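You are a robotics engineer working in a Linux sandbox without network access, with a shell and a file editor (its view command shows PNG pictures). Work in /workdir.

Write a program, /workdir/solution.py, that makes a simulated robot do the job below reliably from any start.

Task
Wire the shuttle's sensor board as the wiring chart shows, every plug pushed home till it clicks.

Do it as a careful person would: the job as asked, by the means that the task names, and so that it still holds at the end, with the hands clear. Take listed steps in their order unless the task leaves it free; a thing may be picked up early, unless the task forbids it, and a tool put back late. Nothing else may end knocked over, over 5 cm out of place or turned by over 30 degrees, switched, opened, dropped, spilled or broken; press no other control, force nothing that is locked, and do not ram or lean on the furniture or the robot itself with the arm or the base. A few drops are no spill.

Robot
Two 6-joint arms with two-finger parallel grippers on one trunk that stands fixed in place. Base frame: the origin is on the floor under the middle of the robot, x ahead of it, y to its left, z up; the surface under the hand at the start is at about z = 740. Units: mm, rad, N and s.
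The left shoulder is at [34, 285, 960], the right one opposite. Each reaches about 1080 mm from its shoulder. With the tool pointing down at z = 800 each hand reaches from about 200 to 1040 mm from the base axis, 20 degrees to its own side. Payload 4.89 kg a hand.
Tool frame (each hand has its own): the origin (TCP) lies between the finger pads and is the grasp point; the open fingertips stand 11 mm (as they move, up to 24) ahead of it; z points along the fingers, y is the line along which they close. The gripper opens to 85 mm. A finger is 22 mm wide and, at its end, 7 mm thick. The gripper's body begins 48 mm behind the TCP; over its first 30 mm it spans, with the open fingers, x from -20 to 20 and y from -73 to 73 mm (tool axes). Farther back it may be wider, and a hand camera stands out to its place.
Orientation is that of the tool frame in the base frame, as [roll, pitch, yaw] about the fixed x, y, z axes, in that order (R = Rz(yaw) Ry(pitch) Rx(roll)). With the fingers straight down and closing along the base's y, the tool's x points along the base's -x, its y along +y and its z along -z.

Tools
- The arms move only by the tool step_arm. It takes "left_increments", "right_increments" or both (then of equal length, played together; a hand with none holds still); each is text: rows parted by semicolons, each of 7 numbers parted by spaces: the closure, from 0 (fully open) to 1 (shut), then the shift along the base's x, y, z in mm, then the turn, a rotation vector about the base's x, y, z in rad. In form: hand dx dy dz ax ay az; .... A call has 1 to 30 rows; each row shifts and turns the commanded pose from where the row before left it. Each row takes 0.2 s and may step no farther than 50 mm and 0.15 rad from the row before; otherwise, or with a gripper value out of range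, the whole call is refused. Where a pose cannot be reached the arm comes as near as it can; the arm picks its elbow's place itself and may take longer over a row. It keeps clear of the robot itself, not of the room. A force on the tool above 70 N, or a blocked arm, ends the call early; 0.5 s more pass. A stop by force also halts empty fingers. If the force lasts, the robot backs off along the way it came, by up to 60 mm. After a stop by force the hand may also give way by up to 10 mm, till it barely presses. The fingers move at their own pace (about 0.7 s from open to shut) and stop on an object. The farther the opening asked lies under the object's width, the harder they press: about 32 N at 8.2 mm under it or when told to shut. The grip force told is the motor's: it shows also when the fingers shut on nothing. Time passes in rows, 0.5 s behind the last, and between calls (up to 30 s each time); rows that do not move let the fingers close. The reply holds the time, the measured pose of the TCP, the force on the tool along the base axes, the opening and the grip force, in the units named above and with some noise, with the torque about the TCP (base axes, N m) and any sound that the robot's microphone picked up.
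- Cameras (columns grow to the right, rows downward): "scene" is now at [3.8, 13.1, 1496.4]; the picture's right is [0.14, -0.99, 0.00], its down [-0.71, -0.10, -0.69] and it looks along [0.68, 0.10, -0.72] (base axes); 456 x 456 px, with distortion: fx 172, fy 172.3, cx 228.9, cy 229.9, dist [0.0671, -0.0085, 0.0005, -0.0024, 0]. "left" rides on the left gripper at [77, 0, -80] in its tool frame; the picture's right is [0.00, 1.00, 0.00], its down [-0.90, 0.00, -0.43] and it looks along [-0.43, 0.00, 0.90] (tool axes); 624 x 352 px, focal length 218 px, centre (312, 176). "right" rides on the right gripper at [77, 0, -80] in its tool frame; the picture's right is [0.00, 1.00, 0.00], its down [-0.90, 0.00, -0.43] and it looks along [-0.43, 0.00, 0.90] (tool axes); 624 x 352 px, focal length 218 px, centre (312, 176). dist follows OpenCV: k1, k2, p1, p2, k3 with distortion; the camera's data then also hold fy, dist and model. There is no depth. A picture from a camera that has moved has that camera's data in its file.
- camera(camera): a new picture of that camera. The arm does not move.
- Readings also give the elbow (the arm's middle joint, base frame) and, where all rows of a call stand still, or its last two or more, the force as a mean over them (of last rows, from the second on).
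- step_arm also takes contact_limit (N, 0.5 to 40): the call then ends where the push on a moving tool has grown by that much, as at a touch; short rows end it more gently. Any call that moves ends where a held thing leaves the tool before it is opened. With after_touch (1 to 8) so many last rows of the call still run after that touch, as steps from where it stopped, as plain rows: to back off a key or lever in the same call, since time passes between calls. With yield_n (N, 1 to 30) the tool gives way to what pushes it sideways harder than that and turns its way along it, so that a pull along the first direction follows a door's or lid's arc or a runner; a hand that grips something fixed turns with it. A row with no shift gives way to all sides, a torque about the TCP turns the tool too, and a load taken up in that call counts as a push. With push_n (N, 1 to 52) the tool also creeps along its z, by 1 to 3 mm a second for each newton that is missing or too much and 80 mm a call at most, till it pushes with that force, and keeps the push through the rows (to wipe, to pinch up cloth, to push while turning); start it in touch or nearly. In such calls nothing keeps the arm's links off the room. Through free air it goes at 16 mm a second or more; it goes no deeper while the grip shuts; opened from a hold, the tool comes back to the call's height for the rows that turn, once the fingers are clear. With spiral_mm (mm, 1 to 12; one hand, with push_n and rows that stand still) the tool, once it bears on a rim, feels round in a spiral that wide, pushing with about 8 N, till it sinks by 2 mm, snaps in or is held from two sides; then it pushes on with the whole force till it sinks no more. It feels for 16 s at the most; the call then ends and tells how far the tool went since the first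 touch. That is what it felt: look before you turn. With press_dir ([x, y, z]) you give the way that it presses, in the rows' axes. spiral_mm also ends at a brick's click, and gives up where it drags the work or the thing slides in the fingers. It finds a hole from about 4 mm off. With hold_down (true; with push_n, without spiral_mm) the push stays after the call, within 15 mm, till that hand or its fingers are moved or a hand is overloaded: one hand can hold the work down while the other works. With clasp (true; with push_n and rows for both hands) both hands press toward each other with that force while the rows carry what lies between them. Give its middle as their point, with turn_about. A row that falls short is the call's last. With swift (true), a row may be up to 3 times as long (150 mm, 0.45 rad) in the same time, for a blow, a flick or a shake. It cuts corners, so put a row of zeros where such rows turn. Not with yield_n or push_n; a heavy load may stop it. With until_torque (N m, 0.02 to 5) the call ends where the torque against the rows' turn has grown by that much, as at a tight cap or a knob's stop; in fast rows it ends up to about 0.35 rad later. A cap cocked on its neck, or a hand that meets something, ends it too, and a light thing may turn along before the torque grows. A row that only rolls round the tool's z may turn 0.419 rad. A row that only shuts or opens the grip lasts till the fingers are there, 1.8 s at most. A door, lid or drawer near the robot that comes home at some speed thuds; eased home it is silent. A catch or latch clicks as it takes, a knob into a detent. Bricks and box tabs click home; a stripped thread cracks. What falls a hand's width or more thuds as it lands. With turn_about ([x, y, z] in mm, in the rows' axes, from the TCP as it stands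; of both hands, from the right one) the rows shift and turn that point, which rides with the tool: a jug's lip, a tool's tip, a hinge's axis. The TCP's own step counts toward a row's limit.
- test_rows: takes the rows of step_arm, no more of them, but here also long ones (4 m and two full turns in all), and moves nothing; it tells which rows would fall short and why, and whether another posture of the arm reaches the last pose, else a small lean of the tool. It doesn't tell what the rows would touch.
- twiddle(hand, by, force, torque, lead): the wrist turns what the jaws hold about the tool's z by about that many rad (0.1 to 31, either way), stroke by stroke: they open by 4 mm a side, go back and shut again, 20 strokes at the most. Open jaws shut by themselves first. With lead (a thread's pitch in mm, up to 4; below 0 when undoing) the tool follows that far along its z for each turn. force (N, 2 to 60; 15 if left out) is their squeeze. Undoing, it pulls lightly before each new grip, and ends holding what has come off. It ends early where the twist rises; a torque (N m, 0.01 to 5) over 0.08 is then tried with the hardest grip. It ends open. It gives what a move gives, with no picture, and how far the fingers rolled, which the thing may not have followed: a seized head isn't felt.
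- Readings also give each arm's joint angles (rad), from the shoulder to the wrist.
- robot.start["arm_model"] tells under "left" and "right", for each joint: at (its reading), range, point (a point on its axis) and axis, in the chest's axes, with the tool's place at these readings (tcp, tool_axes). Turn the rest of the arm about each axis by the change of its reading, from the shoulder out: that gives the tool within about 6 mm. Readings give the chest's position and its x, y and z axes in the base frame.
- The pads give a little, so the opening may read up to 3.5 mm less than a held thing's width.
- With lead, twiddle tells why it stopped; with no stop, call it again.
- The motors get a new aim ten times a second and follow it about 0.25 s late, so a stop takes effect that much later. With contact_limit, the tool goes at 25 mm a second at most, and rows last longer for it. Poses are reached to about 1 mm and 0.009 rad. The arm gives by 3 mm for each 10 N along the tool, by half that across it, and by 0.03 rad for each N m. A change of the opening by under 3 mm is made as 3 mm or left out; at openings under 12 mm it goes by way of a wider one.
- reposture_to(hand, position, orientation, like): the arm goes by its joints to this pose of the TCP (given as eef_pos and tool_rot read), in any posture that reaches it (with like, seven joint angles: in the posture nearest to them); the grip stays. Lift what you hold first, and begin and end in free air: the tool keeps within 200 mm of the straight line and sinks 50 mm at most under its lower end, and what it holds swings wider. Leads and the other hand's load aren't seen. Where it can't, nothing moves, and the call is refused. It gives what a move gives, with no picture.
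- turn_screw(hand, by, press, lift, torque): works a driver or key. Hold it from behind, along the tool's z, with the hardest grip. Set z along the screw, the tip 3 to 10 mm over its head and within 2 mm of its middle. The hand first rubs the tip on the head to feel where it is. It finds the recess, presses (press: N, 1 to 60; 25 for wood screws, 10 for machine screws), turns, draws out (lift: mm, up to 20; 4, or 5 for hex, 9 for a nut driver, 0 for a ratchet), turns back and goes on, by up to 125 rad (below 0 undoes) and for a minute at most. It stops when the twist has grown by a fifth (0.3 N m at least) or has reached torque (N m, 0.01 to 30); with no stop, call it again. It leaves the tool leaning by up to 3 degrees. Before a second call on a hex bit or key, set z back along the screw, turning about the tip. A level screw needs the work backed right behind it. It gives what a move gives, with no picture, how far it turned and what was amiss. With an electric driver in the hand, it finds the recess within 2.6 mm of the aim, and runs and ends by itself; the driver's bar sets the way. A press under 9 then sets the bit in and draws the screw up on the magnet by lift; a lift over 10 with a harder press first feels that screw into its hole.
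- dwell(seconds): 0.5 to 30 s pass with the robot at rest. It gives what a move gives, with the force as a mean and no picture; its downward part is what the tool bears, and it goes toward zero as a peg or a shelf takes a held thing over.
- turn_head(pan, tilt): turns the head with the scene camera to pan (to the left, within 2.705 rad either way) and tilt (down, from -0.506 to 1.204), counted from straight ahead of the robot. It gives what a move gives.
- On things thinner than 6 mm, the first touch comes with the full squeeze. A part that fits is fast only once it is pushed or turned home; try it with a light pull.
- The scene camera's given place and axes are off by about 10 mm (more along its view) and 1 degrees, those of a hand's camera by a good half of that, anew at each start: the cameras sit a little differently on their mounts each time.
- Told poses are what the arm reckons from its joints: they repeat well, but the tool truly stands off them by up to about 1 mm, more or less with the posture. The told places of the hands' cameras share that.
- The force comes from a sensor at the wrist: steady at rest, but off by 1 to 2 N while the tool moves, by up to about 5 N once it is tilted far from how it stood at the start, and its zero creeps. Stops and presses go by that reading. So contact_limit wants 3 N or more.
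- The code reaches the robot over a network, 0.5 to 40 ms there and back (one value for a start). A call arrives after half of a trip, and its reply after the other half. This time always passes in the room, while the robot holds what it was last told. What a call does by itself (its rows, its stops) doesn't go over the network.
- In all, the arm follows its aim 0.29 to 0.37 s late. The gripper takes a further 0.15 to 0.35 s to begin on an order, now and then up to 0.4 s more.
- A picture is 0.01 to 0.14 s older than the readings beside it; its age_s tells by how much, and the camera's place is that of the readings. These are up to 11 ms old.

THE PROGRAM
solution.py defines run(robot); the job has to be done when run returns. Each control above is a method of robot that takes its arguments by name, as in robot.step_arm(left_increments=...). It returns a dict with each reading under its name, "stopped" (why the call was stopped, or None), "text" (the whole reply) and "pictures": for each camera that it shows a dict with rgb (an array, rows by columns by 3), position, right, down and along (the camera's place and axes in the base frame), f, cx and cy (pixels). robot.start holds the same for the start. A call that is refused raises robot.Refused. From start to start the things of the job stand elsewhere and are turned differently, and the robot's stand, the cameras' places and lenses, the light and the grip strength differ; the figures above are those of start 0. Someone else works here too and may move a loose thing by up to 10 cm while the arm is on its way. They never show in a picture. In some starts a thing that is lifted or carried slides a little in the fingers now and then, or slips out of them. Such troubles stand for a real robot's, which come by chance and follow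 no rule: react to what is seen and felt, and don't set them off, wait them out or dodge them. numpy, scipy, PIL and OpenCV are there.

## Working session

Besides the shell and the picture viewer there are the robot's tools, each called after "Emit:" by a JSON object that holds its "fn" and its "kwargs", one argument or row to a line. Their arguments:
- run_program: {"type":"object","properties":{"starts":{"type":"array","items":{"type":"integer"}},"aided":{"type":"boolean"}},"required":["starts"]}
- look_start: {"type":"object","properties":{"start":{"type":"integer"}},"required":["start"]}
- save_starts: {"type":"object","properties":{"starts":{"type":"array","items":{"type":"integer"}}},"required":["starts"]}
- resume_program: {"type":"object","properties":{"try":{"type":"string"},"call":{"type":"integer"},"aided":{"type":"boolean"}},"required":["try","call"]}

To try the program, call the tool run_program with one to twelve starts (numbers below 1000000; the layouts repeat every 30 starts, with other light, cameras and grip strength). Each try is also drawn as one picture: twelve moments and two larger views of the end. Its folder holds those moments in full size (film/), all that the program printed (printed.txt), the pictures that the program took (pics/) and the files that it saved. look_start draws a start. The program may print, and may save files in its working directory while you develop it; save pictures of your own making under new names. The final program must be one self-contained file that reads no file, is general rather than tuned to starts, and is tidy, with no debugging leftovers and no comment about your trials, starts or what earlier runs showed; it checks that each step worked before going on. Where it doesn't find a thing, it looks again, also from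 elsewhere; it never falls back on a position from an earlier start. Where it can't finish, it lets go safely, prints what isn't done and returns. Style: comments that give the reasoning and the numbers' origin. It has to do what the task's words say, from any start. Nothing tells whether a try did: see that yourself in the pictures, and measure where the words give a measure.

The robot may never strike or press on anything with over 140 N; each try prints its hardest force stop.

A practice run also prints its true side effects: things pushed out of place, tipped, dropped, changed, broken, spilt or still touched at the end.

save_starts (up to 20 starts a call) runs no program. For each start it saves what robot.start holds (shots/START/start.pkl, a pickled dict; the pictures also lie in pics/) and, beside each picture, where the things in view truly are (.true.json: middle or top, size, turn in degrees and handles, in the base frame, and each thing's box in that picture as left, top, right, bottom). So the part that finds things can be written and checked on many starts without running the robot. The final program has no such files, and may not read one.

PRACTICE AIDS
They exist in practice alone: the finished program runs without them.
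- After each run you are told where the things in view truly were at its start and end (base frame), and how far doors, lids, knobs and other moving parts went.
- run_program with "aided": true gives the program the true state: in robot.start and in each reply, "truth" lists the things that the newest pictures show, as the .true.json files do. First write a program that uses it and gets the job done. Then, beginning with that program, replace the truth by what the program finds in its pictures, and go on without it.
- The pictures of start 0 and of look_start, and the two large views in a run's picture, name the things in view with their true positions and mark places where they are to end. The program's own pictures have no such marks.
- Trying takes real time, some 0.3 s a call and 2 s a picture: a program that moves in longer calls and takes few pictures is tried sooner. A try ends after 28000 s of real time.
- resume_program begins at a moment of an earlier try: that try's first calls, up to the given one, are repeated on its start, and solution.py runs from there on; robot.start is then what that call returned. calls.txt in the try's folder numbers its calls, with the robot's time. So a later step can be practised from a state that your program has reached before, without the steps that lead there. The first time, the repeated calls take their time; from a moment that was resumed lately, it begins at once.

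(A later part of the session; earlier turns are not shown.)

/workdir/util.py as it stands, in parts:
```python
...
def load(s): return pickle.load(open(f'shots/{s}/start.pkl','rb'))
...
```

View /workdir/view/a.png

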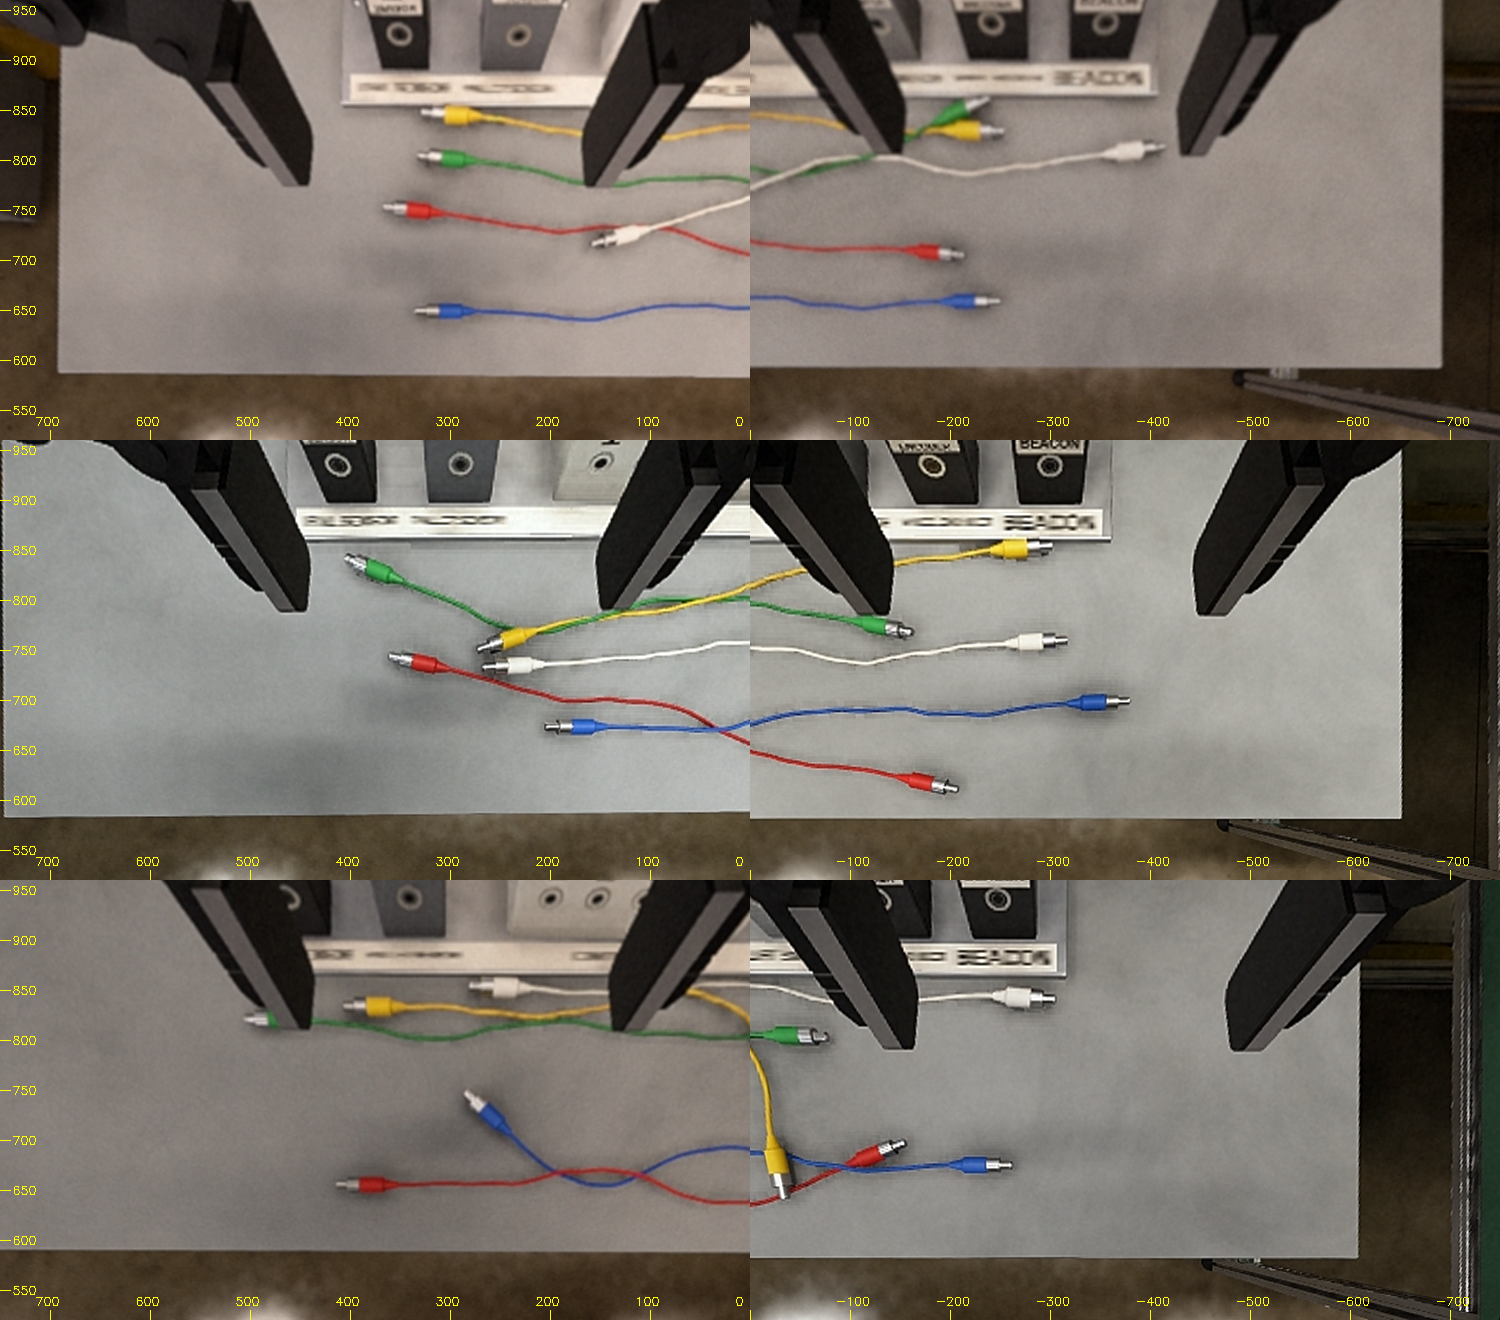

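```bash
cd /workdir
mkdir -p src && cat > src/10_geom.py <<'E'
import cv2
import numpy as np
from scipy import ndimage, optimize
from scipy.spatial.transform import Rotation

UP = np.array([0.0, 0.0, 1.0])
SIDE = {"left": 1, "right": -1}

# The robot, from its description.
TABLE_Z = 740.0
CAMERA_AT = np.array([77.0, 0.0, -80.0])    # in the tool frame
CAMERA_LEAN = 0.4448                        # from the tool's z towards its -x
FULL_OPENING = 85.0
PAD_HALF_WIDTH = 11.0
PAD_THICKNESS = 7.0


# ---------------------------------------------------------------- geometry

def turn(vector):
    return Rotation.from_rotvec(vector).as_matrix()


def heading(yaw):
    return np.array([np.cos(yaw), np.sin(yaw), 0.0])


def wrap(angle):
    return (angle + np.pi) % (2 * np.pi) - np.pi


def tool_axes(yaw, tilt):
    """Fingers down and leaning by tilt towards yaw; the camera is on the other side."""
    return turn([0, 0, yaw]) @ turn([0, -tilt, 0]) @ np.diag([-1.0, 1.0, -1.0])


def finger_reach(opening):
    """How far the fingertips stand ahead of the TCP: 11 mm open, 24 shut, on a circle between."""
    return 24.3 - 13.3 * (max(opening - 12.0, 0.0) / 73.0) ** 2


class View:
    """A hand camera's picture, with the camera's place corrected for its mount."""

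    def __init__(self, picture, opening, mount):
        self.rgb = np.ascontiguousarray(picture["rgb"])
        self.f = picture["f"]
        # The told centre counts from the picture's corner, arrays count from the first pixel's middle.
        self.centre = np.array([picture["cx"], picture["cy"]]) - 0.5
        self.told_origin = np.array(picture["position"], float)
        self.told_axes = Rotation.from_matrix(
            np.array([picture["right"], picture["down"], picture["along"]]).T).as_matrix()
        s, c = np.sin(CAMERA_LEAN), np.cos(CAMERA_LEAN)
        self.tool = self.told_axes @ np.array([[0, 1, 0], [-c, 0, -s], [-s, 0, c]])
        self.tcp = self.told_origin - self.tool @ CAMERA_AT
        self.opening = opening
        self.set_mount(mount)

    def set_mount(self, mount):
        """mount: the camera's true shift (mm) and turn (rad), in its own axes."""
        self.origin = self.told_origin + self.told_axes @ mount[:3]
        self.axes = self.told_axes @ turn(mount[3:])

    def project(self, points):
        local = (np.asarray(points) - self.origin) @ self.axes
        return self.centre + self.f * local[..., :2] / np.maximum(local[..., 2:], 1.0)

    def rays(self, pixels):
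        flat = (np.asarray(pixels, float) - self.centre) / self.f
        return flat @ self.axes[:, :2].T + self.axes[:, 2]

    def sample(self, points, image=None):
        """The picture (or an image of its size) at a grid of points in space."""
        at = self.project(points).astype(np.float32)
        if image is None:
            return cv2.remap(self.rgb, at, None, cv2.INTER_CUBIC, borderMode=cv2.BORDER_REPLICATE)
        return cv2.remap(image, at, None, cv2.INTER_NEAREST)

    def cover(self, mask, points, margin):
        """Clears the pixels of mask that the convex hull of points hides."""
        hull = cv2.convexHull(np.clip(self.project(points), -5000, 5000).astype(np.int32))
        cv2.fillConvexPoly(mask, hull, 0)
        cv2.polylines(mask, [hull], True, 0, 2 * margin)

    def unhidden(self, margin=4):
        """1 where the picture shows the room rather than the hand's own fingers."""
        mask = np.zeros(self.rgb.shape[:2], np.uint8)
        mask[2:-2, 2:-2] = 1
        half, tip = self.opening / 2, finger_reach(self.opening)
        # Sections through a finger: (z, half its depth, inner y, outer y).
        sections = [(tip, 11, half, half + 8), (tip - 18, 11, half, half + 15),
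                    (tip - 38, 14, half, half + 17), (tip - 50, 20, half - 5, half + 32),
                    (-62, 20, 0, 75)]
        for side in (1, -1):
            for pair in zip(sections, sections[1:]):
                corners = [[sx * x, side * y, z] for z, x, *ys in pair for y in ys for sx in (1, -1)]
                self.cover(mask, self.tcp + np.array(corners) @ self.tool.T, margin)
        return mask

E
cat > src/20_arm.py <<'E'

# ---------------------------------------------------------------- the arms

class Arm:
    """One arm. Its aim is a pose of five numbers: the TCP's x, y, z, then yaw and tilt."""

    def __init__(self, robot, name):
        self.robot, self.name, self.side = robot, name, SIDE[name]
        self.reply = robot.start
        self.opening = FULL_OPENING
        self.mount = np.zeros(6)
        self.sounds = []
        self.aim = np.zeros(5)
        self.aim_as_measured()

    def read(self, what):
        return np.array(self.reply[f"{self.name}_{what}"], float)

    @property
    def position(self):
        return self.read("eef_pos")

    @property
    def axes(self):
        return Rotation.from_euler("xyz", self.read("tool_rot")).as_matrix()

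    @property
    def width(self):
        return float(self.read("width"))

    @property
    def force(self):
        return self.read("contact_force")

    def aim_as_measured(self):
        self.aim_axes = axes = self.axes
        yaw = self.aim[3] + wrap(np.arctan2(-axes[0, 1], axes[1, 1]) - self.aim[3])
        self.aim = np.r_[self.position, yaw, np.arctan2(axes[:, 2] @ heading(yaw), -axes[2, 2])]

    def text(self, rows):
        closure = 1 - self.opening / FULL_OPENING
        return ";".join(" ".join(f"{v:.5f}" for v in (closure, *row)) for row in rows)

    def play(self, rows, **options):
        """Plays rows of shift and turn; returns why they were stopped, or None."""
        self.reply = self.robot.step_arm(**{f"{self.name}_increments": self.text(rows)}, **options)
        if self.reply.get("heard"):
            self.sounds.append(self.reply["heard"])
        return self.reply["stopped"]

    def move(self, *poses, stride=40.0, **options):
        """Goes through the poses in rows of stride mm; returns why it was stopped, or None.

        Yaw and tilt change as numbers, so the wrist never takes the way round through its stop.
        """
        steps, last = [], self.aim
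        for pose in poses:
            change = np.asarray(pose, float) - last
            # Rows turn at a pace that matches their stride, up to 0.13 rad (0.15 is allowed).
            count = int(np.ceil(max(np.linalg.norm(change[:3]) / stride,
                                    np.linalg.norm(change[3:]) / min(0.13, stride / 150), 1)))
            steps += [last + change * (i + 1) / count for i in range(count)]
            last = steps[-1]
        for first in range(0, len(steps), 30):
            rows = []
            for step in steps[first:first + 30]:
                axes = tool_axes(*step[3:])
                rows.append(np.r_[step[:3] - self.aim[:3],
                                  Rotation.from_matrix(axes @ self.aim_axes.T).as_rotvec()])
                self.aim, self.aim_axes = step, axes
            stopped = self.play(rows, **options)
            if stopped:
                self.aim_as_measured()
                return stopped
        return None

    def shift(self, by, **options):
        return self.move(self.aim + np.r_[by, 0, 0], **options)

    def trim(self):
        """Takes out what the arm stands off its aim in free air (a stop leaves up to 2 mm)."""
        for _ in range(2):
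            error = self.aim[:3] - self.position
            twist = Rotation.from_matrix(self.aim_axes @ self.axes.T).as_rotvec()
            if np.linalg.norm(error) > 8 or (np.linalg.norm(error) < 0.9 and np.linalg.norm(twist) < 0.012):
                return
            self.play([np.r_[error, twist]])

    def set_opening(self, opening):
        self.opening = opening
        self.play([np.zeros(6)])

    def look(self):
        # The picture may be 0.14 s older than the camera's told place, so let the arm come to rest.
        self.play([np.zeros(6)])
        return View(self.robot.camera(camera=self.name)["pictures"][self.name], self.width, self.mount)

    def rest(self):
        """Up and out to the side, clear of the other arm and of its camera's view."""
        home = np.array([560.0, self.side * 520.0, 1060.0, 0.0, 0.0])
        if np.abs(self.aim - home).max() > 1:
            self.move(np.r_[self.aim[:2], max(self.aim[2], 900.0), self.aim[3:]], home)

E
cat > src/30_board.py <<'E'

# ---------------------------------------------------------------- the board

# The board, measured in close pictures. Its sockets stand in one level row on upright faces.
SOCKET_HEIGHT = 52.0                # over the table
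SOCKET_RADII = (4.5, 7.2, 10.0)     # the hole and the two edges of the ring round it
PORT_PITCH = 40.0
PORTS = 5


class Board:
    """The board's frame: u runs out from the sockets' faces, v along them to the left from the middle port."""

    def __init__(self, x, y, z, yaw):
        self.origin, self.yaw = np.array([x, y, z]), yaw
        self.inward, self.left = heading(yaw), heading(yaw + np.pi / 2)
        self.ports = PORT_PITCH * (PORTS // 2 - np.arange(PORTS))   # v of ports 1 to 5
        self.sensors = []                                           # v of the sensors' sockets

    def point(self, u, v, z):
        u, v, z = (np.asarray(a, float)[..., None] for a in (u, v, z))
        return self.origin - u * self.inward + v * self.left + (z - self.origin[2]) * UP

    def socket(self, v):
        return self.origin + v * self.left

    def place(self, point):
        offset = point - self.origin
        return np.array([-offset @ self.inward, offset @ self.left])

    def pose(self, u, v, z, yaw=0.0, tilt=0.0):
        return np.r_[self.point(u, v, z), self.yaw + yaw, tilt]

    def face(self, v, half_width, half_height, scale, rise=0.0):
        """A grid of points on the faces' plane, as seen from the front, with scale points a mm."""
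        across = np.arange(-half_width * scale, half_width * scale + 1) / scale
        down = np.arange(-half_height * scale, half_height * scale + 1) / scale
        return self.point(0.0, v - across[None, :], self.origin[2] + rise - down[:, None])


def ring_score(rgb, scale):
    """How well the edges round each pixel run along a socket's circles, from -1 to 1.

    The faces are white, grey or black and the ring mirrors the room, so only the edges'
    direction counts, not their sign, and their strength only by its root.
    """
    grey = cv2.GaussianBlur(rgb.astype(np.float32).mean(2), (0, 0), max(0.4 * scale, 0.7))
    slope = cv2.Sobel(grey, -1, 1, 0) + 1j * cv2.Sobel(grey, -1, 0, 1)
    strength = np.sqrt(np.abs(slope) * scale + 1e-6)
    edges = (slope / (np.abs(slope) + 1e-6)) ** 2 * strength
    y, x = np.mgrid[-12 * scale:12 * scale + 1, -12 * scale:12 * scale + 1] / scale
    radius = np.hypot(x, y) + 1e-6
    weight = sum(np.exp(-2 * (radius - r) ** 2) / r for r in SOCKET_RADII)
    weight /= weight.sum()
    kernel = weight * ((x + 1j * y) / radius) ** 2
    agreement = cv2.filter2D(edges.real, -1, kernel.real) + cv2.filter2D(edges.imag, -1, kernel.imag)
    return agreement / (cv2.filter2D(strength, -1, weight) + 1.0)


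def row_score(view, board, half_width, leeway):
    """The ring score along the row of sockets, one value a mm from left to right; NaN where unseen."""
    grid = board.face(0.0, half_width, 12 + leeway, 1)
    score = ring_score(view.sample(grid), 1)[12:-12].max(0)
    seen = ndimage.minimum_filter1d(view.sample(grid, view.unhidden(10)).min(0), 25)
    return np.where(seen > 0, score, np.nan)


def find_controller(view):
    """The board's rough frame from five rings at the ports' pitch, and their mean score."""
    xs, half = np.arange(700.0, 1050.0, 3.0), 500
    z = TABLE_Z + SOCKET_HEIGHT
    scores = np.nan_to_num([row_score(view, Board(x, 0, z, 0), half, 1) for x in xs])
    scores = ndimage.maximum_filter(scores, (1, 3))
    best, found = 0.0, None
    for yaw in np.arange(-0.32, 0.33, 0.04):
        along = PORT_PITCH * (np.arange(PORTS) - PORTS // 2)
        total = np.mean([ndimage.shift(scores, (v * np.sin(yaw) / 3, v * np.cos(yaw)), order=1)
                         for v in along], 0)
        i, j = np.unravel_index(total.argmax(), total.shape)
        if total[i, j] > best:
            best, found = total[i, j], Board(xs[i], half - j, z, yaw)
    return found, best


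def sight_socket(view, board, v, leeway):
    """The pixel of the socket within leeway mm of its expected place, or None."""
    grid = board.face(v, 12 + leeway, 12 + leeway, 3)
    towards = board.socket(v) - view.origin
    distance = np.linalg.norm(towards)
    # The ring must be in view, and at least 9 pixels across in its narrowest direction.
    pixels = 2 * SOCKET_RADII[-1] * view.f / distance * (towards @ board.inward) / distance
    inner = slice(3 * leeway, -3 * leeway)
    if pixels < 9 or not view.sample(grid, view.unhidden(10))[inner, inner].all():
        return None
    score = ring_score(view.sample(grid), 3)[36:-36, 36:-36]
    i, j = np.unravel_index(score.argmax(), score.shape)
    if score[i, j] < 0.5 or min(i, j) == 0 or max(i, j) == len(score) - 1:
        return None
    down, across = (k + (a - c) / (2 * (a - 2 * b + c)) for k, (a, b, c) in
                    ((i, score[i - 1:i + 2, j]), (j, score[i, j - 1:j + 2])))
    return view.project(board.socket(v + leeway - across / 3) + (leeway - down / 3) * UP)


def adjust(board, views, arms, leeway):
    """Fits the board, its sensors' places and both cameras' mounts to the sockets in views.

    Returns the new board and, for each socket, how many sightings agree with it to a pixel or two.
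    """
    rows = np.r_[board.ports, board.sensors]
    sightings = [(view, k, pixel) for _, view in views for k, v in enumerate(rows)
                 if (pixel := sight_socket(view, board, v, leeway)) is not None]

    def apply(x):
        fitted = Board(*x[:4])
        fitted.sensors = list(x[16:])
        for arm, mount in zip(arms, x[4:16].reshape(2, 6)):
            arm.mount = mount
        for arm, view in views:
            view.set_mount(arm.mount)
        return fitted

    def errors(x):
        fitted = apply(x)
        rows = np.r_[fitted.ports, fitted.sensors]
        # A sighting is good to half a pixel; a mount is known to about 6 mm and 0.01 rad beforehand.
        return np.concatenate([view.project(fitted.socket(rows[k])) - pixel for view, k, pixel in sightings]
                              + [0.5 * x[4:16] / np.tile([6, 6, 6, 0.01, 0.01, 0.01], 2)])

    start = np.r_[board.origin, board.yaw, arms[0].mount, arms[1].mount, board.sensors]
    fit = optimize.least_squares(errors, start, loss="soft_l1", f_scale=0.7, x_scale="jac")
    good = np.linalg.norm(errors(fit.x)[:-12].reshape(-1, 2), axis=1) < 2.0
    counts = np.bincount([k for (_, k, _), ok in zip(sightings, good) if ok], minlength=len(rows))
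    return apply(fit.x), counts


def find_sensors(board, views):
    """The v of the five best rings in the row beside the controller, from left to right."""
    half = 520
    scores = np.array([row_score(view, board, half, 3) for _, view in views])
    seen = np.isfinite(scores).sum(0)
    # Half a view's worth of doubt keeps a chance match in one picture from winning.
    score = np.nansum(ndimage.maximum_filter1d(np.nan_to_num(scores), 5), 0) / (seen + 0.5)
    vs = half - np.arange(len(score))
    score[np.abs(vs) < board.ports[0] + PORT_PITCH] = 0
    found = []
    for _ in range(PORTS):
        found.append(float(vs[score.argmax()]))
        score[np.abs(vs - found[-1]) < PORT_PITCH] = 0
    return sorted(found, reverse=True)


class Unfinished(Exception):
    """The job cannot go on."""


def survey_board(arms):
    """Finds the sockets and calibrates the hand cameras on them."""
    board = None
    for y, z in ((60, 960), (-60, 960), (200, 1000), (-200, 1000)):
        arm, other = arms if y > 0 else arms[::-1]
        other.rest()
        arm.move([660, y, z, 0, 0.6])
        board, score = find_controller(arm.look())
        if score > 0.5:
            break
    else:
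        raise Unfinished("the controller's ports were not found")
    views = []
    for extra in (0.0, 30.0):
        for arm, other in (arms, arms[::-1]):
            other.rest()
            # Views from the front show the sockets best; those turned far to either side, as
            # in picking plugs, tell the camera's mount from the board's place.
            s = arm.side
            for u, v, z, yaw, tilt in ((120, 20, 880, 0, 0.8), (130, 90, 860, -1.2, 0.15),
                                       (80, 170, 900, 0, 0.1), (130, 140, 860, 1.2, 0.15),
                                       (120, 220, 880, 0, 0.8), (120, 360, 880, 0, 0.6)):
                arm.move(board.pose(u + extra, s * (v + extra), z, s * yaw, tilt))
                views.append((arm, arm.look()))
        board.sensors = []
        board, _ = adjust(board, views, arms, 14)
        board, _ = adjust(board, views, arms, 5)
        board.sensors = find_sensors(board, views)
        for leeway in (7, 3):
            board, counts = adjust(board, views, arms, leeway)
        if counts.min() >= 2:
            return board, views
    raise Unfinished("not all sockets were found")

E
cat > src/dbg.py <<'E'

import json as _json, pickle as _pickle
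np.set_printoptions(precision=3,suppress=True,linewidth=200)
_look=Arm.look
_n=[0]
def _dlook(self):
    self.play([np.zeros(6)])
    r=self.robot.camera(camera=self.name)
    v=View(r["pictures"][self.name], self.width, self.mount)
    v.truth=r.get('truth');v.n=_n[0]
    ok,png=cv2.imencode('.png',v.rgb)
    pic={k:x for k,x in r["pictures"][self.name].items() if k!='rgb'}
    _pickle.dump(dict(pic=pic,png=png,width=self.width,mount=self.mount,arm=self.name,truth=v.truth,t=self.reply['time'],aim=self.aim),open(f'v{_n[0]:03d}.pkl','wb'));_n[0]+=1
    return v
Arm.look=_dlook
_play=Arm.play
_log=open('log.txt','w')
def _dplay(self,rows,**k):
    s=_play(self,rows,**k);r=self.reply
    print(r['time'],self.name,len(rows),k or '','aim',self.aim.round(2),'at',r[self.name+'_eef_pos'],'F',r[self.name+'_contact_force'],'w',self.width,(s or '')[:150],r.get('heard') or '',file=_log,flush=True)
    return s
Arm.play=_dplay
def dbg(*a): print('#',f'v{_n[0]-1}',*a,file=_log,flush=True)
E
cat > build.sh <<'E'
#!/bin/bash
# build.sh [extra files]: joins src/NN_*.py and extras to solution.py
cd /workdir; cat src/[0-9]*.py > core.py; cat core.py "$@" > solution.py
E
chmod +x build.sh
cat > dev.py <<'E'
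from core import *
import pickle,glob,json
np.set_printoptions(precision=3,suppress=True,linewidth=200)
def rundir(s,run=None):
    return sorted(glob.glob(f'runs/{run or "*"}_start{s}'))[-1]
def loadv(d,n):
    q=pickle.load(open(f'{d}/v{n:03d}.pkl','rb'));p=dict(q['pic']);p['rgb']=cv2.imdecode(q['png'],1)
    v=View(p,q['width'],q['mount']);v.truth=q['truth'];v.arm=q['arm'];v.t=q['t'];v.n=n;return v
def save(rgb,name='a'): cv2.imwrite(f'view/{name}.png',np.ascontiguousarray(rgb[...,::-1]))
def tile(ims,cols):
    ims=list(ims)
    while len(ims)%cols: ims.append(ims[0]*0)
    return np.vstack([np.hstack(ims[i:i+cols]) for i in range(0,len(ims),cols)])
E
./build.sh; python3 -c "
from dev import *
import time
ims=[]
for s in (1,5,19):
  for n in ('00_left','02_right'):
    p=pickle.load(open(f'runs/008_start{s}/p{n}.pkl','rb'));v=View(p,85,np.zeros(6))
    t=time.time();b,sc=find_controller(v);print(s,n,b.origin,b.yaw,sc,time.time()-t,v.tcp)
for f,w in (('004_start0/p05_left',85),('005_start0/p00_left',34),('005_start0/p03_left',15.6),('007_start0/p09_left',85)):
    p=pickle.load(open(f'runs/{f}.pkl','rb'));v=View(p,w,np.array([-1.7569,-5.1329,2.509,0.0029,-0.0004,0.0026]))
    m=v.unhidden();im=v.rgb.copy();im[cv2.morphologyEx(m,cv2.MORPH_GRADIENT,np.ones((2,2)))>0]=(255,0,0);ims.append(im[150:])
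save(tile(ims,2))
"
```

```text
1 00_left [886.  40. 792.] -1.6653345369377348e-16 0.80607826 2.1214354038238525 [ 640.87    60.547 1000.451]
1 02_right [898. -39. 792.] -1.6653345369377348e-16 0.5305625 1.8487474918365479 [ 640.605  -59.101 1000.036]
5 00_left [892.  91. 792.] -1.6653345369377348e-16 0.8382538 1.8369555473327637 [ 640.314   61.525 1000.149]
5 02_right [880. -27. 792.] -0.1200000000000001 0.42374387 1.8183636665344238 [640.418 -58.45  999.977]
19 00_left [901.  97. 792.] 0.039999999999999813 0.67732584 1.78775954246521 [ 638.496   59.763 1000.418]
19 02_right [895. 309. 792.] -1.6653345369377348e-16 0.38363498 2.027010679244995 [640.108 -59.14  999.978]
```

View /workdir/view/a.png

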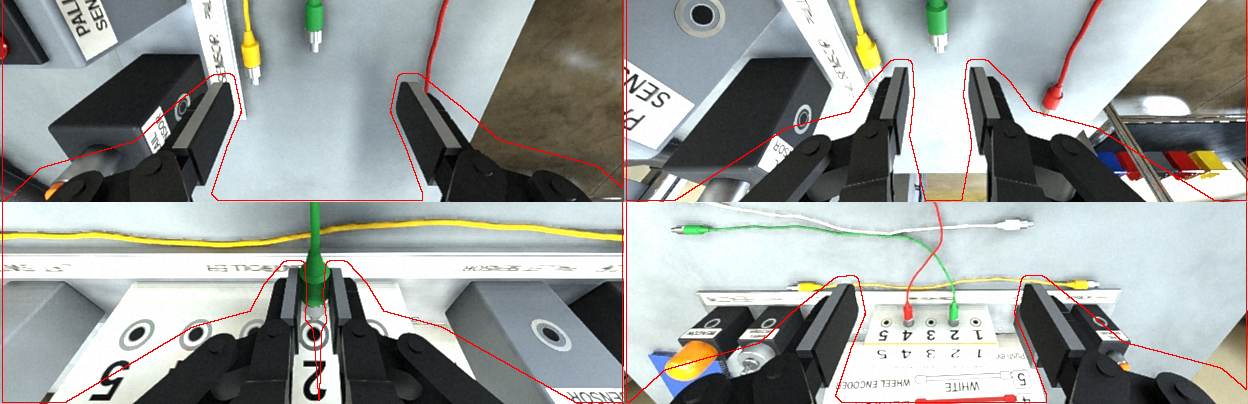

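```bash
cd /workdir && python3 - <<'E'
import re
s=open('src/30_board.py').read()
s=s.replace('''        total = np.mean([ndimage.shift(scores, (v * np.sin(yaw) / 3, v * np.cos(yaw)), order=1)
                         for v in along], 0)
''','''        ports = [ndimage.shift(scores, (v * np.sin(yaw) / 3, v * np.cos(yaw)), order=1) for v in along]
        # The weakest port counts by half, or a row that is one port off would do nearly as well.
        total = (np.mean(ports, 0) + np.min(ports, 0)) / 2
''').replace('and their mean score','and its score').replace("((60, 960), (-60, 960), (200, 1000), (-200, 1000))","((60, 940), (-60, 940), (200, 980), (-200, 980))").replace("[660, y, z, 0, 0.6]","[690, y, z, 0, 0.7]")
open('src/30_board.py','w').write(s)
s=open('src/10_geom.py').read()
s=s.replace("(tip - 18, 11, half, half + 15)","(tip - 18, 11, half, half + 12)").replace("(tip - 38, 14, half, half + 17), (tip - 50, 20, half - 5, half + 32)","(tip - 38, 13, half, half + 14), (tip - 50, 20, half - 3, half + 26)")
open('src/10_geom.py','w').write(s)
E
cat > x_collect.py <<'E'
def run(robot):
    arms=[Arm(robot,'left'),Arm(robot,'right')]
    board,views=survey_board(arms)
    dbg('board',board.origin,board.yaw,np.array(board.sensors),arms[0].mount,arms[1].mount)
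    _pickle.dump((board.origin,board.yaw,board.sensors),open('board.pkl','wb'))
    for arm,other in (arms[::-1],arms):
        other.rest();s=arm.side
        arm.move(board.pose(60,s*20,930,0,.9));arm.look()
        T={}
        for v in (170,480):
            arm.move(board.pose(138,s*v,950));w=arm.look()
            for t in w.truth: T[t['name'],tuple(t['centre'])]=t
        for (n,c),t in T.items():
            if 'plug' in n and s*board.place(np.array(c))[1]>0 and c[0]<822:
                c=np.array(c);ends=np.array(T[[k for k in T if k[0]==n.replace('plug','lead')][0]]['corners'])
                d=c-ends[np.linalg.norm(ends-c,axis=1).argmin()];yaw=np.arctan2(d[1],d[0])
                if abs(yaw)>2.3: continue
                arm.opening=32
                arm.move(np.r_[c[:2]+12*heading(yaw)[:2],845,yaw,.2]);arm.look()
        arm.opening=85;arm.rest()
E
./build.sh src/dbg.py x_collect.py
```

```text
(no output)
```

Emit:
{"fn": "run_program", "kwargs": {
  "starts": [0,1,5,11,19,22,12,24],
  "aided": true
}}

```text
start 0: the program ran to its end; ended at 105 s after 85 calls; force stops 0; side effects: none; picture: runs/009_start0/film.png
truly, at the start (base frame, mm): blue lead middle [646.0, -72.0, 743.0]; blue plug middle [658.0, 191.0, 748.0], turned 175.0 degrees; blue plug middle [635.0, -334.0, 748.0], turned 0.0 degrees; yellow lead middle [844.0, 63.0, 743.0]; yellow plug middle [843.0, 326.0, 748.0], turned 178.0 degrees; yellow plug middle [846.0, -200.0, 748.0], turned 3.0 degrees; green lead middle [786.0, 24.0, 743.0]; green plug middle [783.0, 287.0, 748.0], turned 178.0 degrees; green plug middle [790.0, -239.0, 748.0], turned 3.0 degrees; white lead middle [727.0, -85.0, 743.0]; white plug middle [719.0, 178.0, 748.0], turned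 179.0 degrees; white plug middle [737.0, -347.0, 748.0], turned 5.0 degrees; red lead middle [679.0, 143.0, 743.0]; red plug middle [663.0, 405.0, 748.0], turned -179.0 degrees; red plug middle [697.0, -119.0, 748.0], turned 6.0 degrees
truly, at the end (base frame, mm): blue lead middle [646.0, -72.0, 743.0]; blue plug middle [658.0, 191.0, 748.0], turned 175.0 degrees; blue plug middle [635.0, -334.0, 748.0], turned 0.0 degrees; yellow lead middle [844.0, 63.0, 743.0]; yellow plug middle [843.0, 326.0, 748.0], turned 178.0 degrees; yellow plug middle [846.0, -200.0, 748.0], turned 3.0 degrees; green lead middle [786.0, 24.0, 743.0]; green plug middle [783.0, 287.0, 748.0], turned 178.0 degrees; green plug middle [790.0, -239.0, 748.0], turned 3.0 degrees; white lead middle [727.0, -85.0, 743.0]; white plug middle [719.0, 178.0, 748.0], turned 179.0 degrees; white plug middle [737.0, -347.0, 748.0], turned 5.0 degrees; red lead middle [679.0, 143.0, 743.0]; red plug middle [663.0, 405.0, 748.0], turned -179.0 degrees; red plug middle [697.0, -119.0, 748.0], turned 6.0 degrees

start 1: the program ran to its end; ended at 101 s after 82 calls; force stops 0; side effects: none; picture: runs/009_start1/film.png
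truly, at the start (base frame, mm): blue lead middle [651.0, 40.0, 743.0]; blue plug middle [651.0, 303.0, 748.0], turned 178.0 degrees; blue plug middle [652.0, -222.0, 748.0], turned 3.0 degrees; yellow lead middle [834.0, 36.0, 743.0]; yellow plug middle [848.0, 299.0, 748.0], turned 175.0 degrees; yellow plug middle [822.0, -227.0, 748.0], turned 1.0 degrees; green lead middle [793.0, 40.0, 744.0]; green plug middle [804.0, 302.0, 748.0], turned 173.0 degrees; green plug middle [841.0, -213.0, 749.0], turned 15.0 degrees; white lead middle [781.0, -126.0, 744.0]; white plug middle [727.0, 129.0, 748.0], turned 18.0 degrees; white plug middle [802.0, -386.0, 748.0], turned -176.0 degrees; red lead middle [726.0, 74.0, 743.0]; red plug middle [752.0, 336.0, 748.0], turned 172.0 degrees; red plug middle [701.0, -187.0, 748.0], turned -3.0 degrees
truly, at the end (base frame, mm): blue lead middle [651.0, 40.0, 743.0]; blue plug middle [651.0, 303.0, 748.0], turned 178.0 degrees; blue plug middle [652.0, -222.0, 748.0], turned 3.0 degrees; yellow lead middle [834.0, 36.0, 743.0]; yellow plug middle [848.0, 299.0, 748.0], turned 175.0 degrees; yellow plug middle [822.0, -227.0, 748.0], turned 1.0 degrees; green lead middle [793.0, 40.0, 744.0]; green plug middle [804.0, 302.0, 748.0], turned 173.0 degrees; green plug middle [841.0, -213.0, 749.0], turned 15.0 degrees; white lead middle [781.0, -126.0, 744.0]; white plug middle [727.0, 129.0, 748.0], turned 18.0 degrees; white plug middle [802.0, -386.0, 748.0], turned -176.0 degrees; red lead middle [726.0, 74.0, 743.0]; red plug middle [752.0, 336.0, 748.0], turned 172.0 degrees; red plug middle [701.0, -187.0, 748.0], turned -3.0 degrees

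start 5: the program ran to its end; ended at 102 s after 85 calls; force stops 0; side effects: none; picture: runs/009_start5/film.png
truly, at the start (base frame, mm): blue lead middle [685.0, -85.0, 743.0]; blue plug middle [672.0, 177.0, 748.0], turned 177.0 degrees; blue plug middle [700.0, -347.0, 748.0], turned 5.0 degrees; yellow lead middle [812.0, -12.0, 744.0]; yellow plug middle [757.0, 244.0, 748.0], turned -169.0 degrees; yellow plug middle [850.0, -272.0, 748.0], turned 6.0 degrees; green lead middle [789.0, 122.0, 744.0]; green plug middle [828.0, 373.0, 748.0], turned -21.0 degrees; green plug middle [773.0, -138.0, 748.0], turned 166.0 degrees; white lead middle [747.0, -25.0, 743.0]; white plug middle [732.0, 238.0, 748.0], turned 5.0 degrees; white plug middle [758.0, -287.0, 748.0], turned -180.0 degrees; red lead middle [678.0, 74.0, 743.0]; red plug middle [736.0, 330.0, 748.0], turned 165.0 degrees; red plug middle [621.0, -182.0, 748.0], turned -10.0 degrees
truly, at the end (base frame, mm): blue lead middle [685.0, -85.0, 743.0]; blue plug middle [672.0, 177.0, 748.0], turned 177.0 degrees; blue plug middle [700.0, -347.0, 748.0], turned 5.0 degrees; yellow lead middle [812.0, -12.0, 744.0]; yellow plug middle [757.0, 244.0, 748.0], turned -169.0 degrees; green lead middle [789.0, 122.0, 744.0]; green plug middle [828.0, 373.0, 748.0], turned -21.0 degrees; green plug middle [773.0, -138.0, 748.0], turned 166.0 degrees; white lead middle [747.0, -25.0, 743.0]; white plug middle [732.0, 238.0, 748.0], turned 5.0 degrees; white plug middle [758.0, -287.0, 748.0], turned -180.0 degrees; red lead middle [678.0, 74.0, 743.0]; red plug middle [736.0, 330.0, 748.0], turned 165.0 degrees; red plug middle [621.0, -182.0, 748.0], turned -10.0 degrees

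start 11: the program ran to its end; ended at 99 s after 82 calls; force stops 0; side effects: none; picture: runs/009_start11/film.png
truly, at the start (base frame, mm): blue lead middle [681.0, -111.0, 743.0]; blue plug middle [673.0, 152.0, 748.0], turned 179.0 degrees; blue plug middle [689.0, -374.0, 748.0], turned 4.0 degrees; yellow lead middle [815.0, -73.0, 743.0]; yellow plug middle [825.0, 190.0, 748.0], turned 177.0 degrees; yellow plug middle [804.0, -336.0, 748.0], turned 0.0 degrees; green lead middle [845.0, 58.0, 743.0]; green plug middle [847.0, 321.0, 748.0], turned 177.0 degrees; green plug middle [845.0, -205.0, 748.0], turned 2.0 degrees; white lead middle [768.0, -69.0, 743.0]; white plug middle [737.0, 178.0, 748.0], turned -158.0 degrees; white plug middle [756.0, -321.0, 748.0], turned 10.0 degrees; red lead middle [736.0, 18.0, 744.0]; red plug middle [693.0, 269.0, 748.0], turned 170.0 degrees; red plug middle [771.0, -239.0, 748.0], turned 2.0 degrees
truly, at the end (base frame, mm): blue lead middle [681.0, -111.0, 743.0]; blue plug middle [673.0, 152.0, 748.0], turned 179.0 degrees; blue plug middle [689.0, -374.0, 748.0], turned 4.0 degrees; yellow lead middle [815.0, -73.0, 743.0]; yellow plug middle [825.0, 190.0, 748.0], turned 177.0 degrees; yellow plug middle [804.0, -336.0, 748.0], turned 0.0 degrees; green lead middle [845.0, 58.0, 743.0]; green plug middle [847.0, 321.0, 748.0], turned 177.0 degrees; green plug middle [845.0, -205.0, 748.0], turned 2.0 degrees; white lead middle [768.0, -69.0, 743.0]; white plug middle [737.0, 178.0, 748.0], turned -158.0 degrees; white plug middle [756.0, -321.0, 748.0], turned 10.0 degrees; red lead middle [736.0, 18.0, 744.0]; red plug middle [693.0, 269.0, 748.0], turned 170.0 degrees;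 red plug middle [771.0, -239.0, 748.0], turned 2.0 degrees

start 19: the program ran to its end; ended at 106 s after 79 calls; force stops 0; side effects: none; picture: runs/009_start19/film.png
truly, at the start (base frame, mm): blue lead middle [676.0, 31.0, 745.0]; blue plug middle [722.0, 267.0, 748.0], turned 134.0 degrees; blue plug middle [676.0, -228.0, 748.0], turned 0.0 degrees; yellow lead middle [810.0, 128.0, 746.0]; yellow plug middle [825.0, 379.0, 748.0], turned 1.0 degrees; yellow plug middle [673.0, -36.0, 750.0], turned 105.0 degrees; green lead middle [805.0, 212.0, 743.0]; green plug middle [812.0, 474.0, 748.0], turned 176.0 degrees; green plug middle [799.0, -52.0, 748.0], turned 1.0 degrees; white lead middle [842.0, -6.0, 743.0]; white plug middle [844.0, 257.0, 748.0], turned 176.0 degrees; white plug middle [836.0, -269.0, 748.0], turned -2.0 degrees; red lead middle [654.0, 124.0, 744.0]; red plug middle [651.0, 385.0, 748.0], turned 3.0 degrees; red plug middle [687.0, -128.0, 748.0], turned 32.0 degrees
truly, at the end (base frame, mm): blue lead middle [676.0, 31.0, 745.0]; blue plug middle [722.0, 267.0, 748.0], turned 134.0 degrees; blue plug middle [676.0, -228.0, 748.0], turned 0.0 degrees; yellow lead middle [810.0, 128.0, 746.0]; yellow plug middle [825.0, 379.0, 748.0], turned 1.0 degrees; yellow plug middle [673.0, -36.0, 750.0], turned 105.0 degrees; green lead middle [805.0, 212.0, 743.0]; green plug middle [812.0, 474.0, 748.0], turned 176.0 degrees; green plug middle [799.0, -52.0, 748.0], turned 1.0 degrees; white lead middle [842.0, -6.0, 743.0]; white plug middle [844.0, 257.0, 748.0], turned 176.0 degrees; white plug middle [836.0, -269.0, 748.0], turned -2.0 degrees; red lead middle [654.0, 124.0, 744.0]; red plug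 middle [651.0, 385.0, 748.0], turned 3.0 degrees; red plug middle [687.0, -128.0, 748.0], turned 32.0 degrees

start 22: the program ran to its end; ended at 101 s after 85 calls; force stops 0; side effects: none; picture: runs/009_start22/film.png
truly, at the start (base frame, mm): blue lead middle [669.0, -9.0, 743.0]; blue plug middle [636.0, 252.0, 748.0], turned -175.0 degrees; blue plug middle [704.0, -270.0, 748.0], turned 10.0 degrees; yellow lead middle [820.0, 18.0, 743.0]; yellow plug middle [810.0, 280.0, 748.0], turned 180.0 degrees; yellow plug middle [831.0, -245.0, 748.0], turned 5.0 degrees; green lead middle [766.0, 180.0, 743.0]; green plug middle [759.0, 442.0, 748.0], turned 177.0 degrees; green plug middle [764.0, -82.0, 748.0], turned -3.0 degrees; white lead middle [768.0, 9.0, 745.0]; white plug middle [867.0, 246.0, 756.0], turned 144.0 degrees; white plug middle [754.0, -249.0, 748.0], turned 3.0 degrees; red lead middle [685.0, 204.0, 743.0]; red plug middle [671.0, 467.0, 748.0], turned -179.0 degrees; red plug middle [700.0, -58.0, 748.0], turned 6.0 degrees
truly, at the end (base frame, mm): blue lead middle [669.0, -9.0, 743.0]; blue plug middle [636.0, 252.0, 748.0], turned -175.0 degrees; blue plug middle [704.0, -270.0, 748.0], turned 10.0 degrees; yellow lead middle [820.0, 18.0, 743.0]; yellow plug middle [810.0, 280.0, 748.0], turned 180.0 degrees; yellow plug middle [831.0, -245.0, 748.0], turned 5.0 degrees; green lead middle [766.0, 180.0, 743.0]; green plug middle [759.0, 442.0, 748.0], turned 177.0 degrees; green plug middle [764.0, -82.0, 748.0], turned -3.0 degrees; white lead middle [768.0, 9.0, 745.0]; white plug middle [867.0, 246.0, 756.0], turned 144.0 degrees; white plug middle [754.0, -249.0, 748.0], turned 3.0 degrees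; red lead middle [685.0, 204.0, 743.0]; red plug middle [671.0, 467.0, 748.0], turned -179.0 degrees; red plug middle [700.0, -58.0, 748.0], turned 6.0 degrees

start 12: the program ran to its end; ended at 107 s after 88 calls; force stops 0; side effects: none; picture: runs/009_start12/film.png
truly, at the start (base frame, mm): blue lead middle [648.0, -104.0, 743.0]; blue plug middle [632.0, 159.0, 748.0], turned -179.0 degrees; blue plug middle [665.0, -366.0, 748.0], turned 6.0 degrees; yellow lead middle [825.0, -197.0, 743.0]; yellow plug middle [813.0, 66.0, 748.0], turned -180.0 degrees; yellow plug middle [840.0, -460.0, 748.0], turned 5.0 degrees; green lead middle [772.0, -45.0, 743.0]; green plug middle [784.0, 218.0, 748.0], turned 175.0 degrees; green plug middle [761.0, -308.0, 748.0], turned 0.0 degrees; white lead middle [725.0, -176.0, 743.0]; white plug middle [727.0, 87.0, 748.0], turned 177.0 degrees; white plug middle [724.0, -439.0, 748.0], turned 2.0 degrees; red lead middle [685.0, -21.0, 743.0]; red plug middle [686.0, 242.0, 748.0], turned 177.0 degrees; red plug middle [685.0, -283.0, 748.0], turned 2.0 degrees
truly, at the end (base frame, mm): blue lead middle [648.0, -104.0, 743.0]; blue plug middle [632.0, 159.0, 748.0], turned -179.0 degrees; blue plug middle [665.0, -366.0, 748.0], turned 6.0 degrees; yellow lead middle [825.0, -197.0, 743.0]; yellow plug middle [813.0, 66.0, 748.0], turned -180.0 degrees; yellow plug middle [840.0, -460.0, 748.0], turned 5.0 degrees; green lead middle [772.0, -45.0, 743.0]; green plug middle [784.0, 218.0, 748.0], turned 175.0 degrees; green plug middle [761.0, -308.0, 748.0], turned 0.0 degrees; white lead middle [725.0, -176.0, 743.0]; white plug middle [727.0, 87.0, 748.0], turned 177.0 degrees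; white plug middle [724.0, -439.0, 748.0], turned 2.0 degrees; red lead middle [685.0, -21.0, 743.0]; red plug middle [686.0, 242.0, 748.0], turned 177.0 degrees; red plug middle [685.0, -283.0, 748.0], turned 2.0 degrees

start 24: the program ran to its end; ended at 100 s after 82 calls; force stops 0; side effects: none; picture: runs/009_start24/film.png
truly, at the start (base frame, mm): blue lead middle [648.0, -81.0, 743.0]; blue plug middle [627.0, 180.0, 748.0], turned -179.0 degrees; blue plug middle [688.0, -342.0, 748.0], turned 9.0 degrees; yellow lead middle [835.0, -7.0, 744.0]; yellow plug middle [807.0, 254.0, 748.0], turned -171.0 degrees; yellow plug middle [835.0, -268.0, 748.0], turned 4.0 degrees; green lead middle [835.0, 73.0, 744.0]; green plug middle [835.0, 330.0, 748.0], turned 169.0 degrees; green plug middle [845.0, -187.0, 748.0], turned -8.0 degrees; white lead middle [766.0, -36.0, 743.0]; white plug middle [742.0, 226.0, 748.0], turned 7.0 degrees; white plug middle [786.0, -298.0, 748.0], turned -178.0 degrees; red lead middle [665.0, -39.0, 744.0]; red plug middle [700.0, 218.0, 748.0], turned 175.0 degrees; red plug middle [629.0, -293.0, 748.0], turned 2.0 degrees
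truly, at the end (base frame, mm): blue lead middle [648.0, -81.0, 743.0]; blue plug middle [627.0, 180.0, 748.0], turned -179.0 degrees; blue plug middle [688.0, -342.0, 748.0], turned 9.0 degrees; yellow lead middle [835.0, -7.0, 744.0]; yellow plug middle [807.0, 254.0, 748.0], turned -171.0 degrees; yellow plug middle [835.0, -268.0, 748.0], turned 4.0 degrees; green lead middle [835.0, 73.0, 744.0]; green plug middle [835.0, 330.0, 748.0], turned 169.0 degrees; green plug middle [845.0, -187.0, 748.0], turned -8.0 degrees; white lead middle [766.0, -36.0, 743.0]; white plug middle [742.0, 226.0, 748.0], turned 7.0 degrees; white plug middle [786.0, -298.0, 748.0], turned -178.0 degrees; red lead middle [665.0, -39.0, 744.0]; red plug middle [700.0, 218.0, 748.0], turned 175.0 degrees; red plug middle [629.0, -293.0, 748.0], turned 2.0 degrees
```

```bash
cd /workdir; grep -h '^#' runs/009*/log.txt; grep -h stopped runs/009*/log.txt | cut -c1-300 | head
```

```text
# v12 board [889.472  39.794 791.652] -0.0008981186369197055 [ 305.071  200.159 -190.071 -290.089 -389.891] [-1.526 -4.849  2.61   0.006 -0.001  0.004] [-2.468  4.459  3.575 -0.009  0.     0.012]
# v12 board [890.722  39.835 792.925] -0.0008442018277190847 [ 305.179  199.967 -189.886 -289.944 -389.851] [-1.535  2.937 -6.642 -0.002  0.002 -0.007] [-3.415 -6.559 -7.341 -0.003  0.002  0.   ]
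# v12 board [890.502  39.986 792.115] -0.0013656074550031823 [ 304.931  200.086 -190.061 -290.021 -390.706] [-0.26  -5.3   -3.182  0.01  -0.007  0.004] [ 1.269 -2.44  -2.027 -0.    -0.006 -0.001]
# v12 board [890.436 -60.682 791.62 ] -0.001768580991795119 [ 305.307  200.191 -190.159 -290.176 -390.17 ] [-5.405 -9.326  6.371 -0.001  0.004 -0.004] [-7.247 -0.934  7.526 -0.003  0.001 -0.007]
# v12 board [889.265 139.432 793.101] 0.0016720221610956908 [ 304.742  199.823 -190.133 -290.145 -389.864] [ 2.217 -4.485  0.696  0.003  0.003 -0.005] [ 5.912  2.605  8.17   0.007 -0.004 -0.004]
# v12 board [890.41  139.316 791.998] -0.00041777585646189316 [ 304.945  199.991 -190.164 -290.051 -390.12 ] [ 2.756 -2.906  9.623  0.013  0.    -0.001] [ 1.887 -5.248  1.295  0.007 -0.005  0.011]
# v12 board [889.926  40.226 792.706] 0.0007752552460274606 [ 305.226  200.342 -190.237 -290.345 -390.19 ] [-6.713 -6.445  3.236 -0.001 -0.006  0.003] [-0.788 -1.397 -1.777 -0.005  0.001  0.003]
# v12 board [890.858  89.843 792.059] -0.0017004485377446815 [ 305.528  200.446 -190.079 -290.018 -390.235] [ 1.429 -1.163  1.013 -0.001 -0.004  0.009] [-1.663  1.903  5.064 -0.005 -0.002 -0.001]
```

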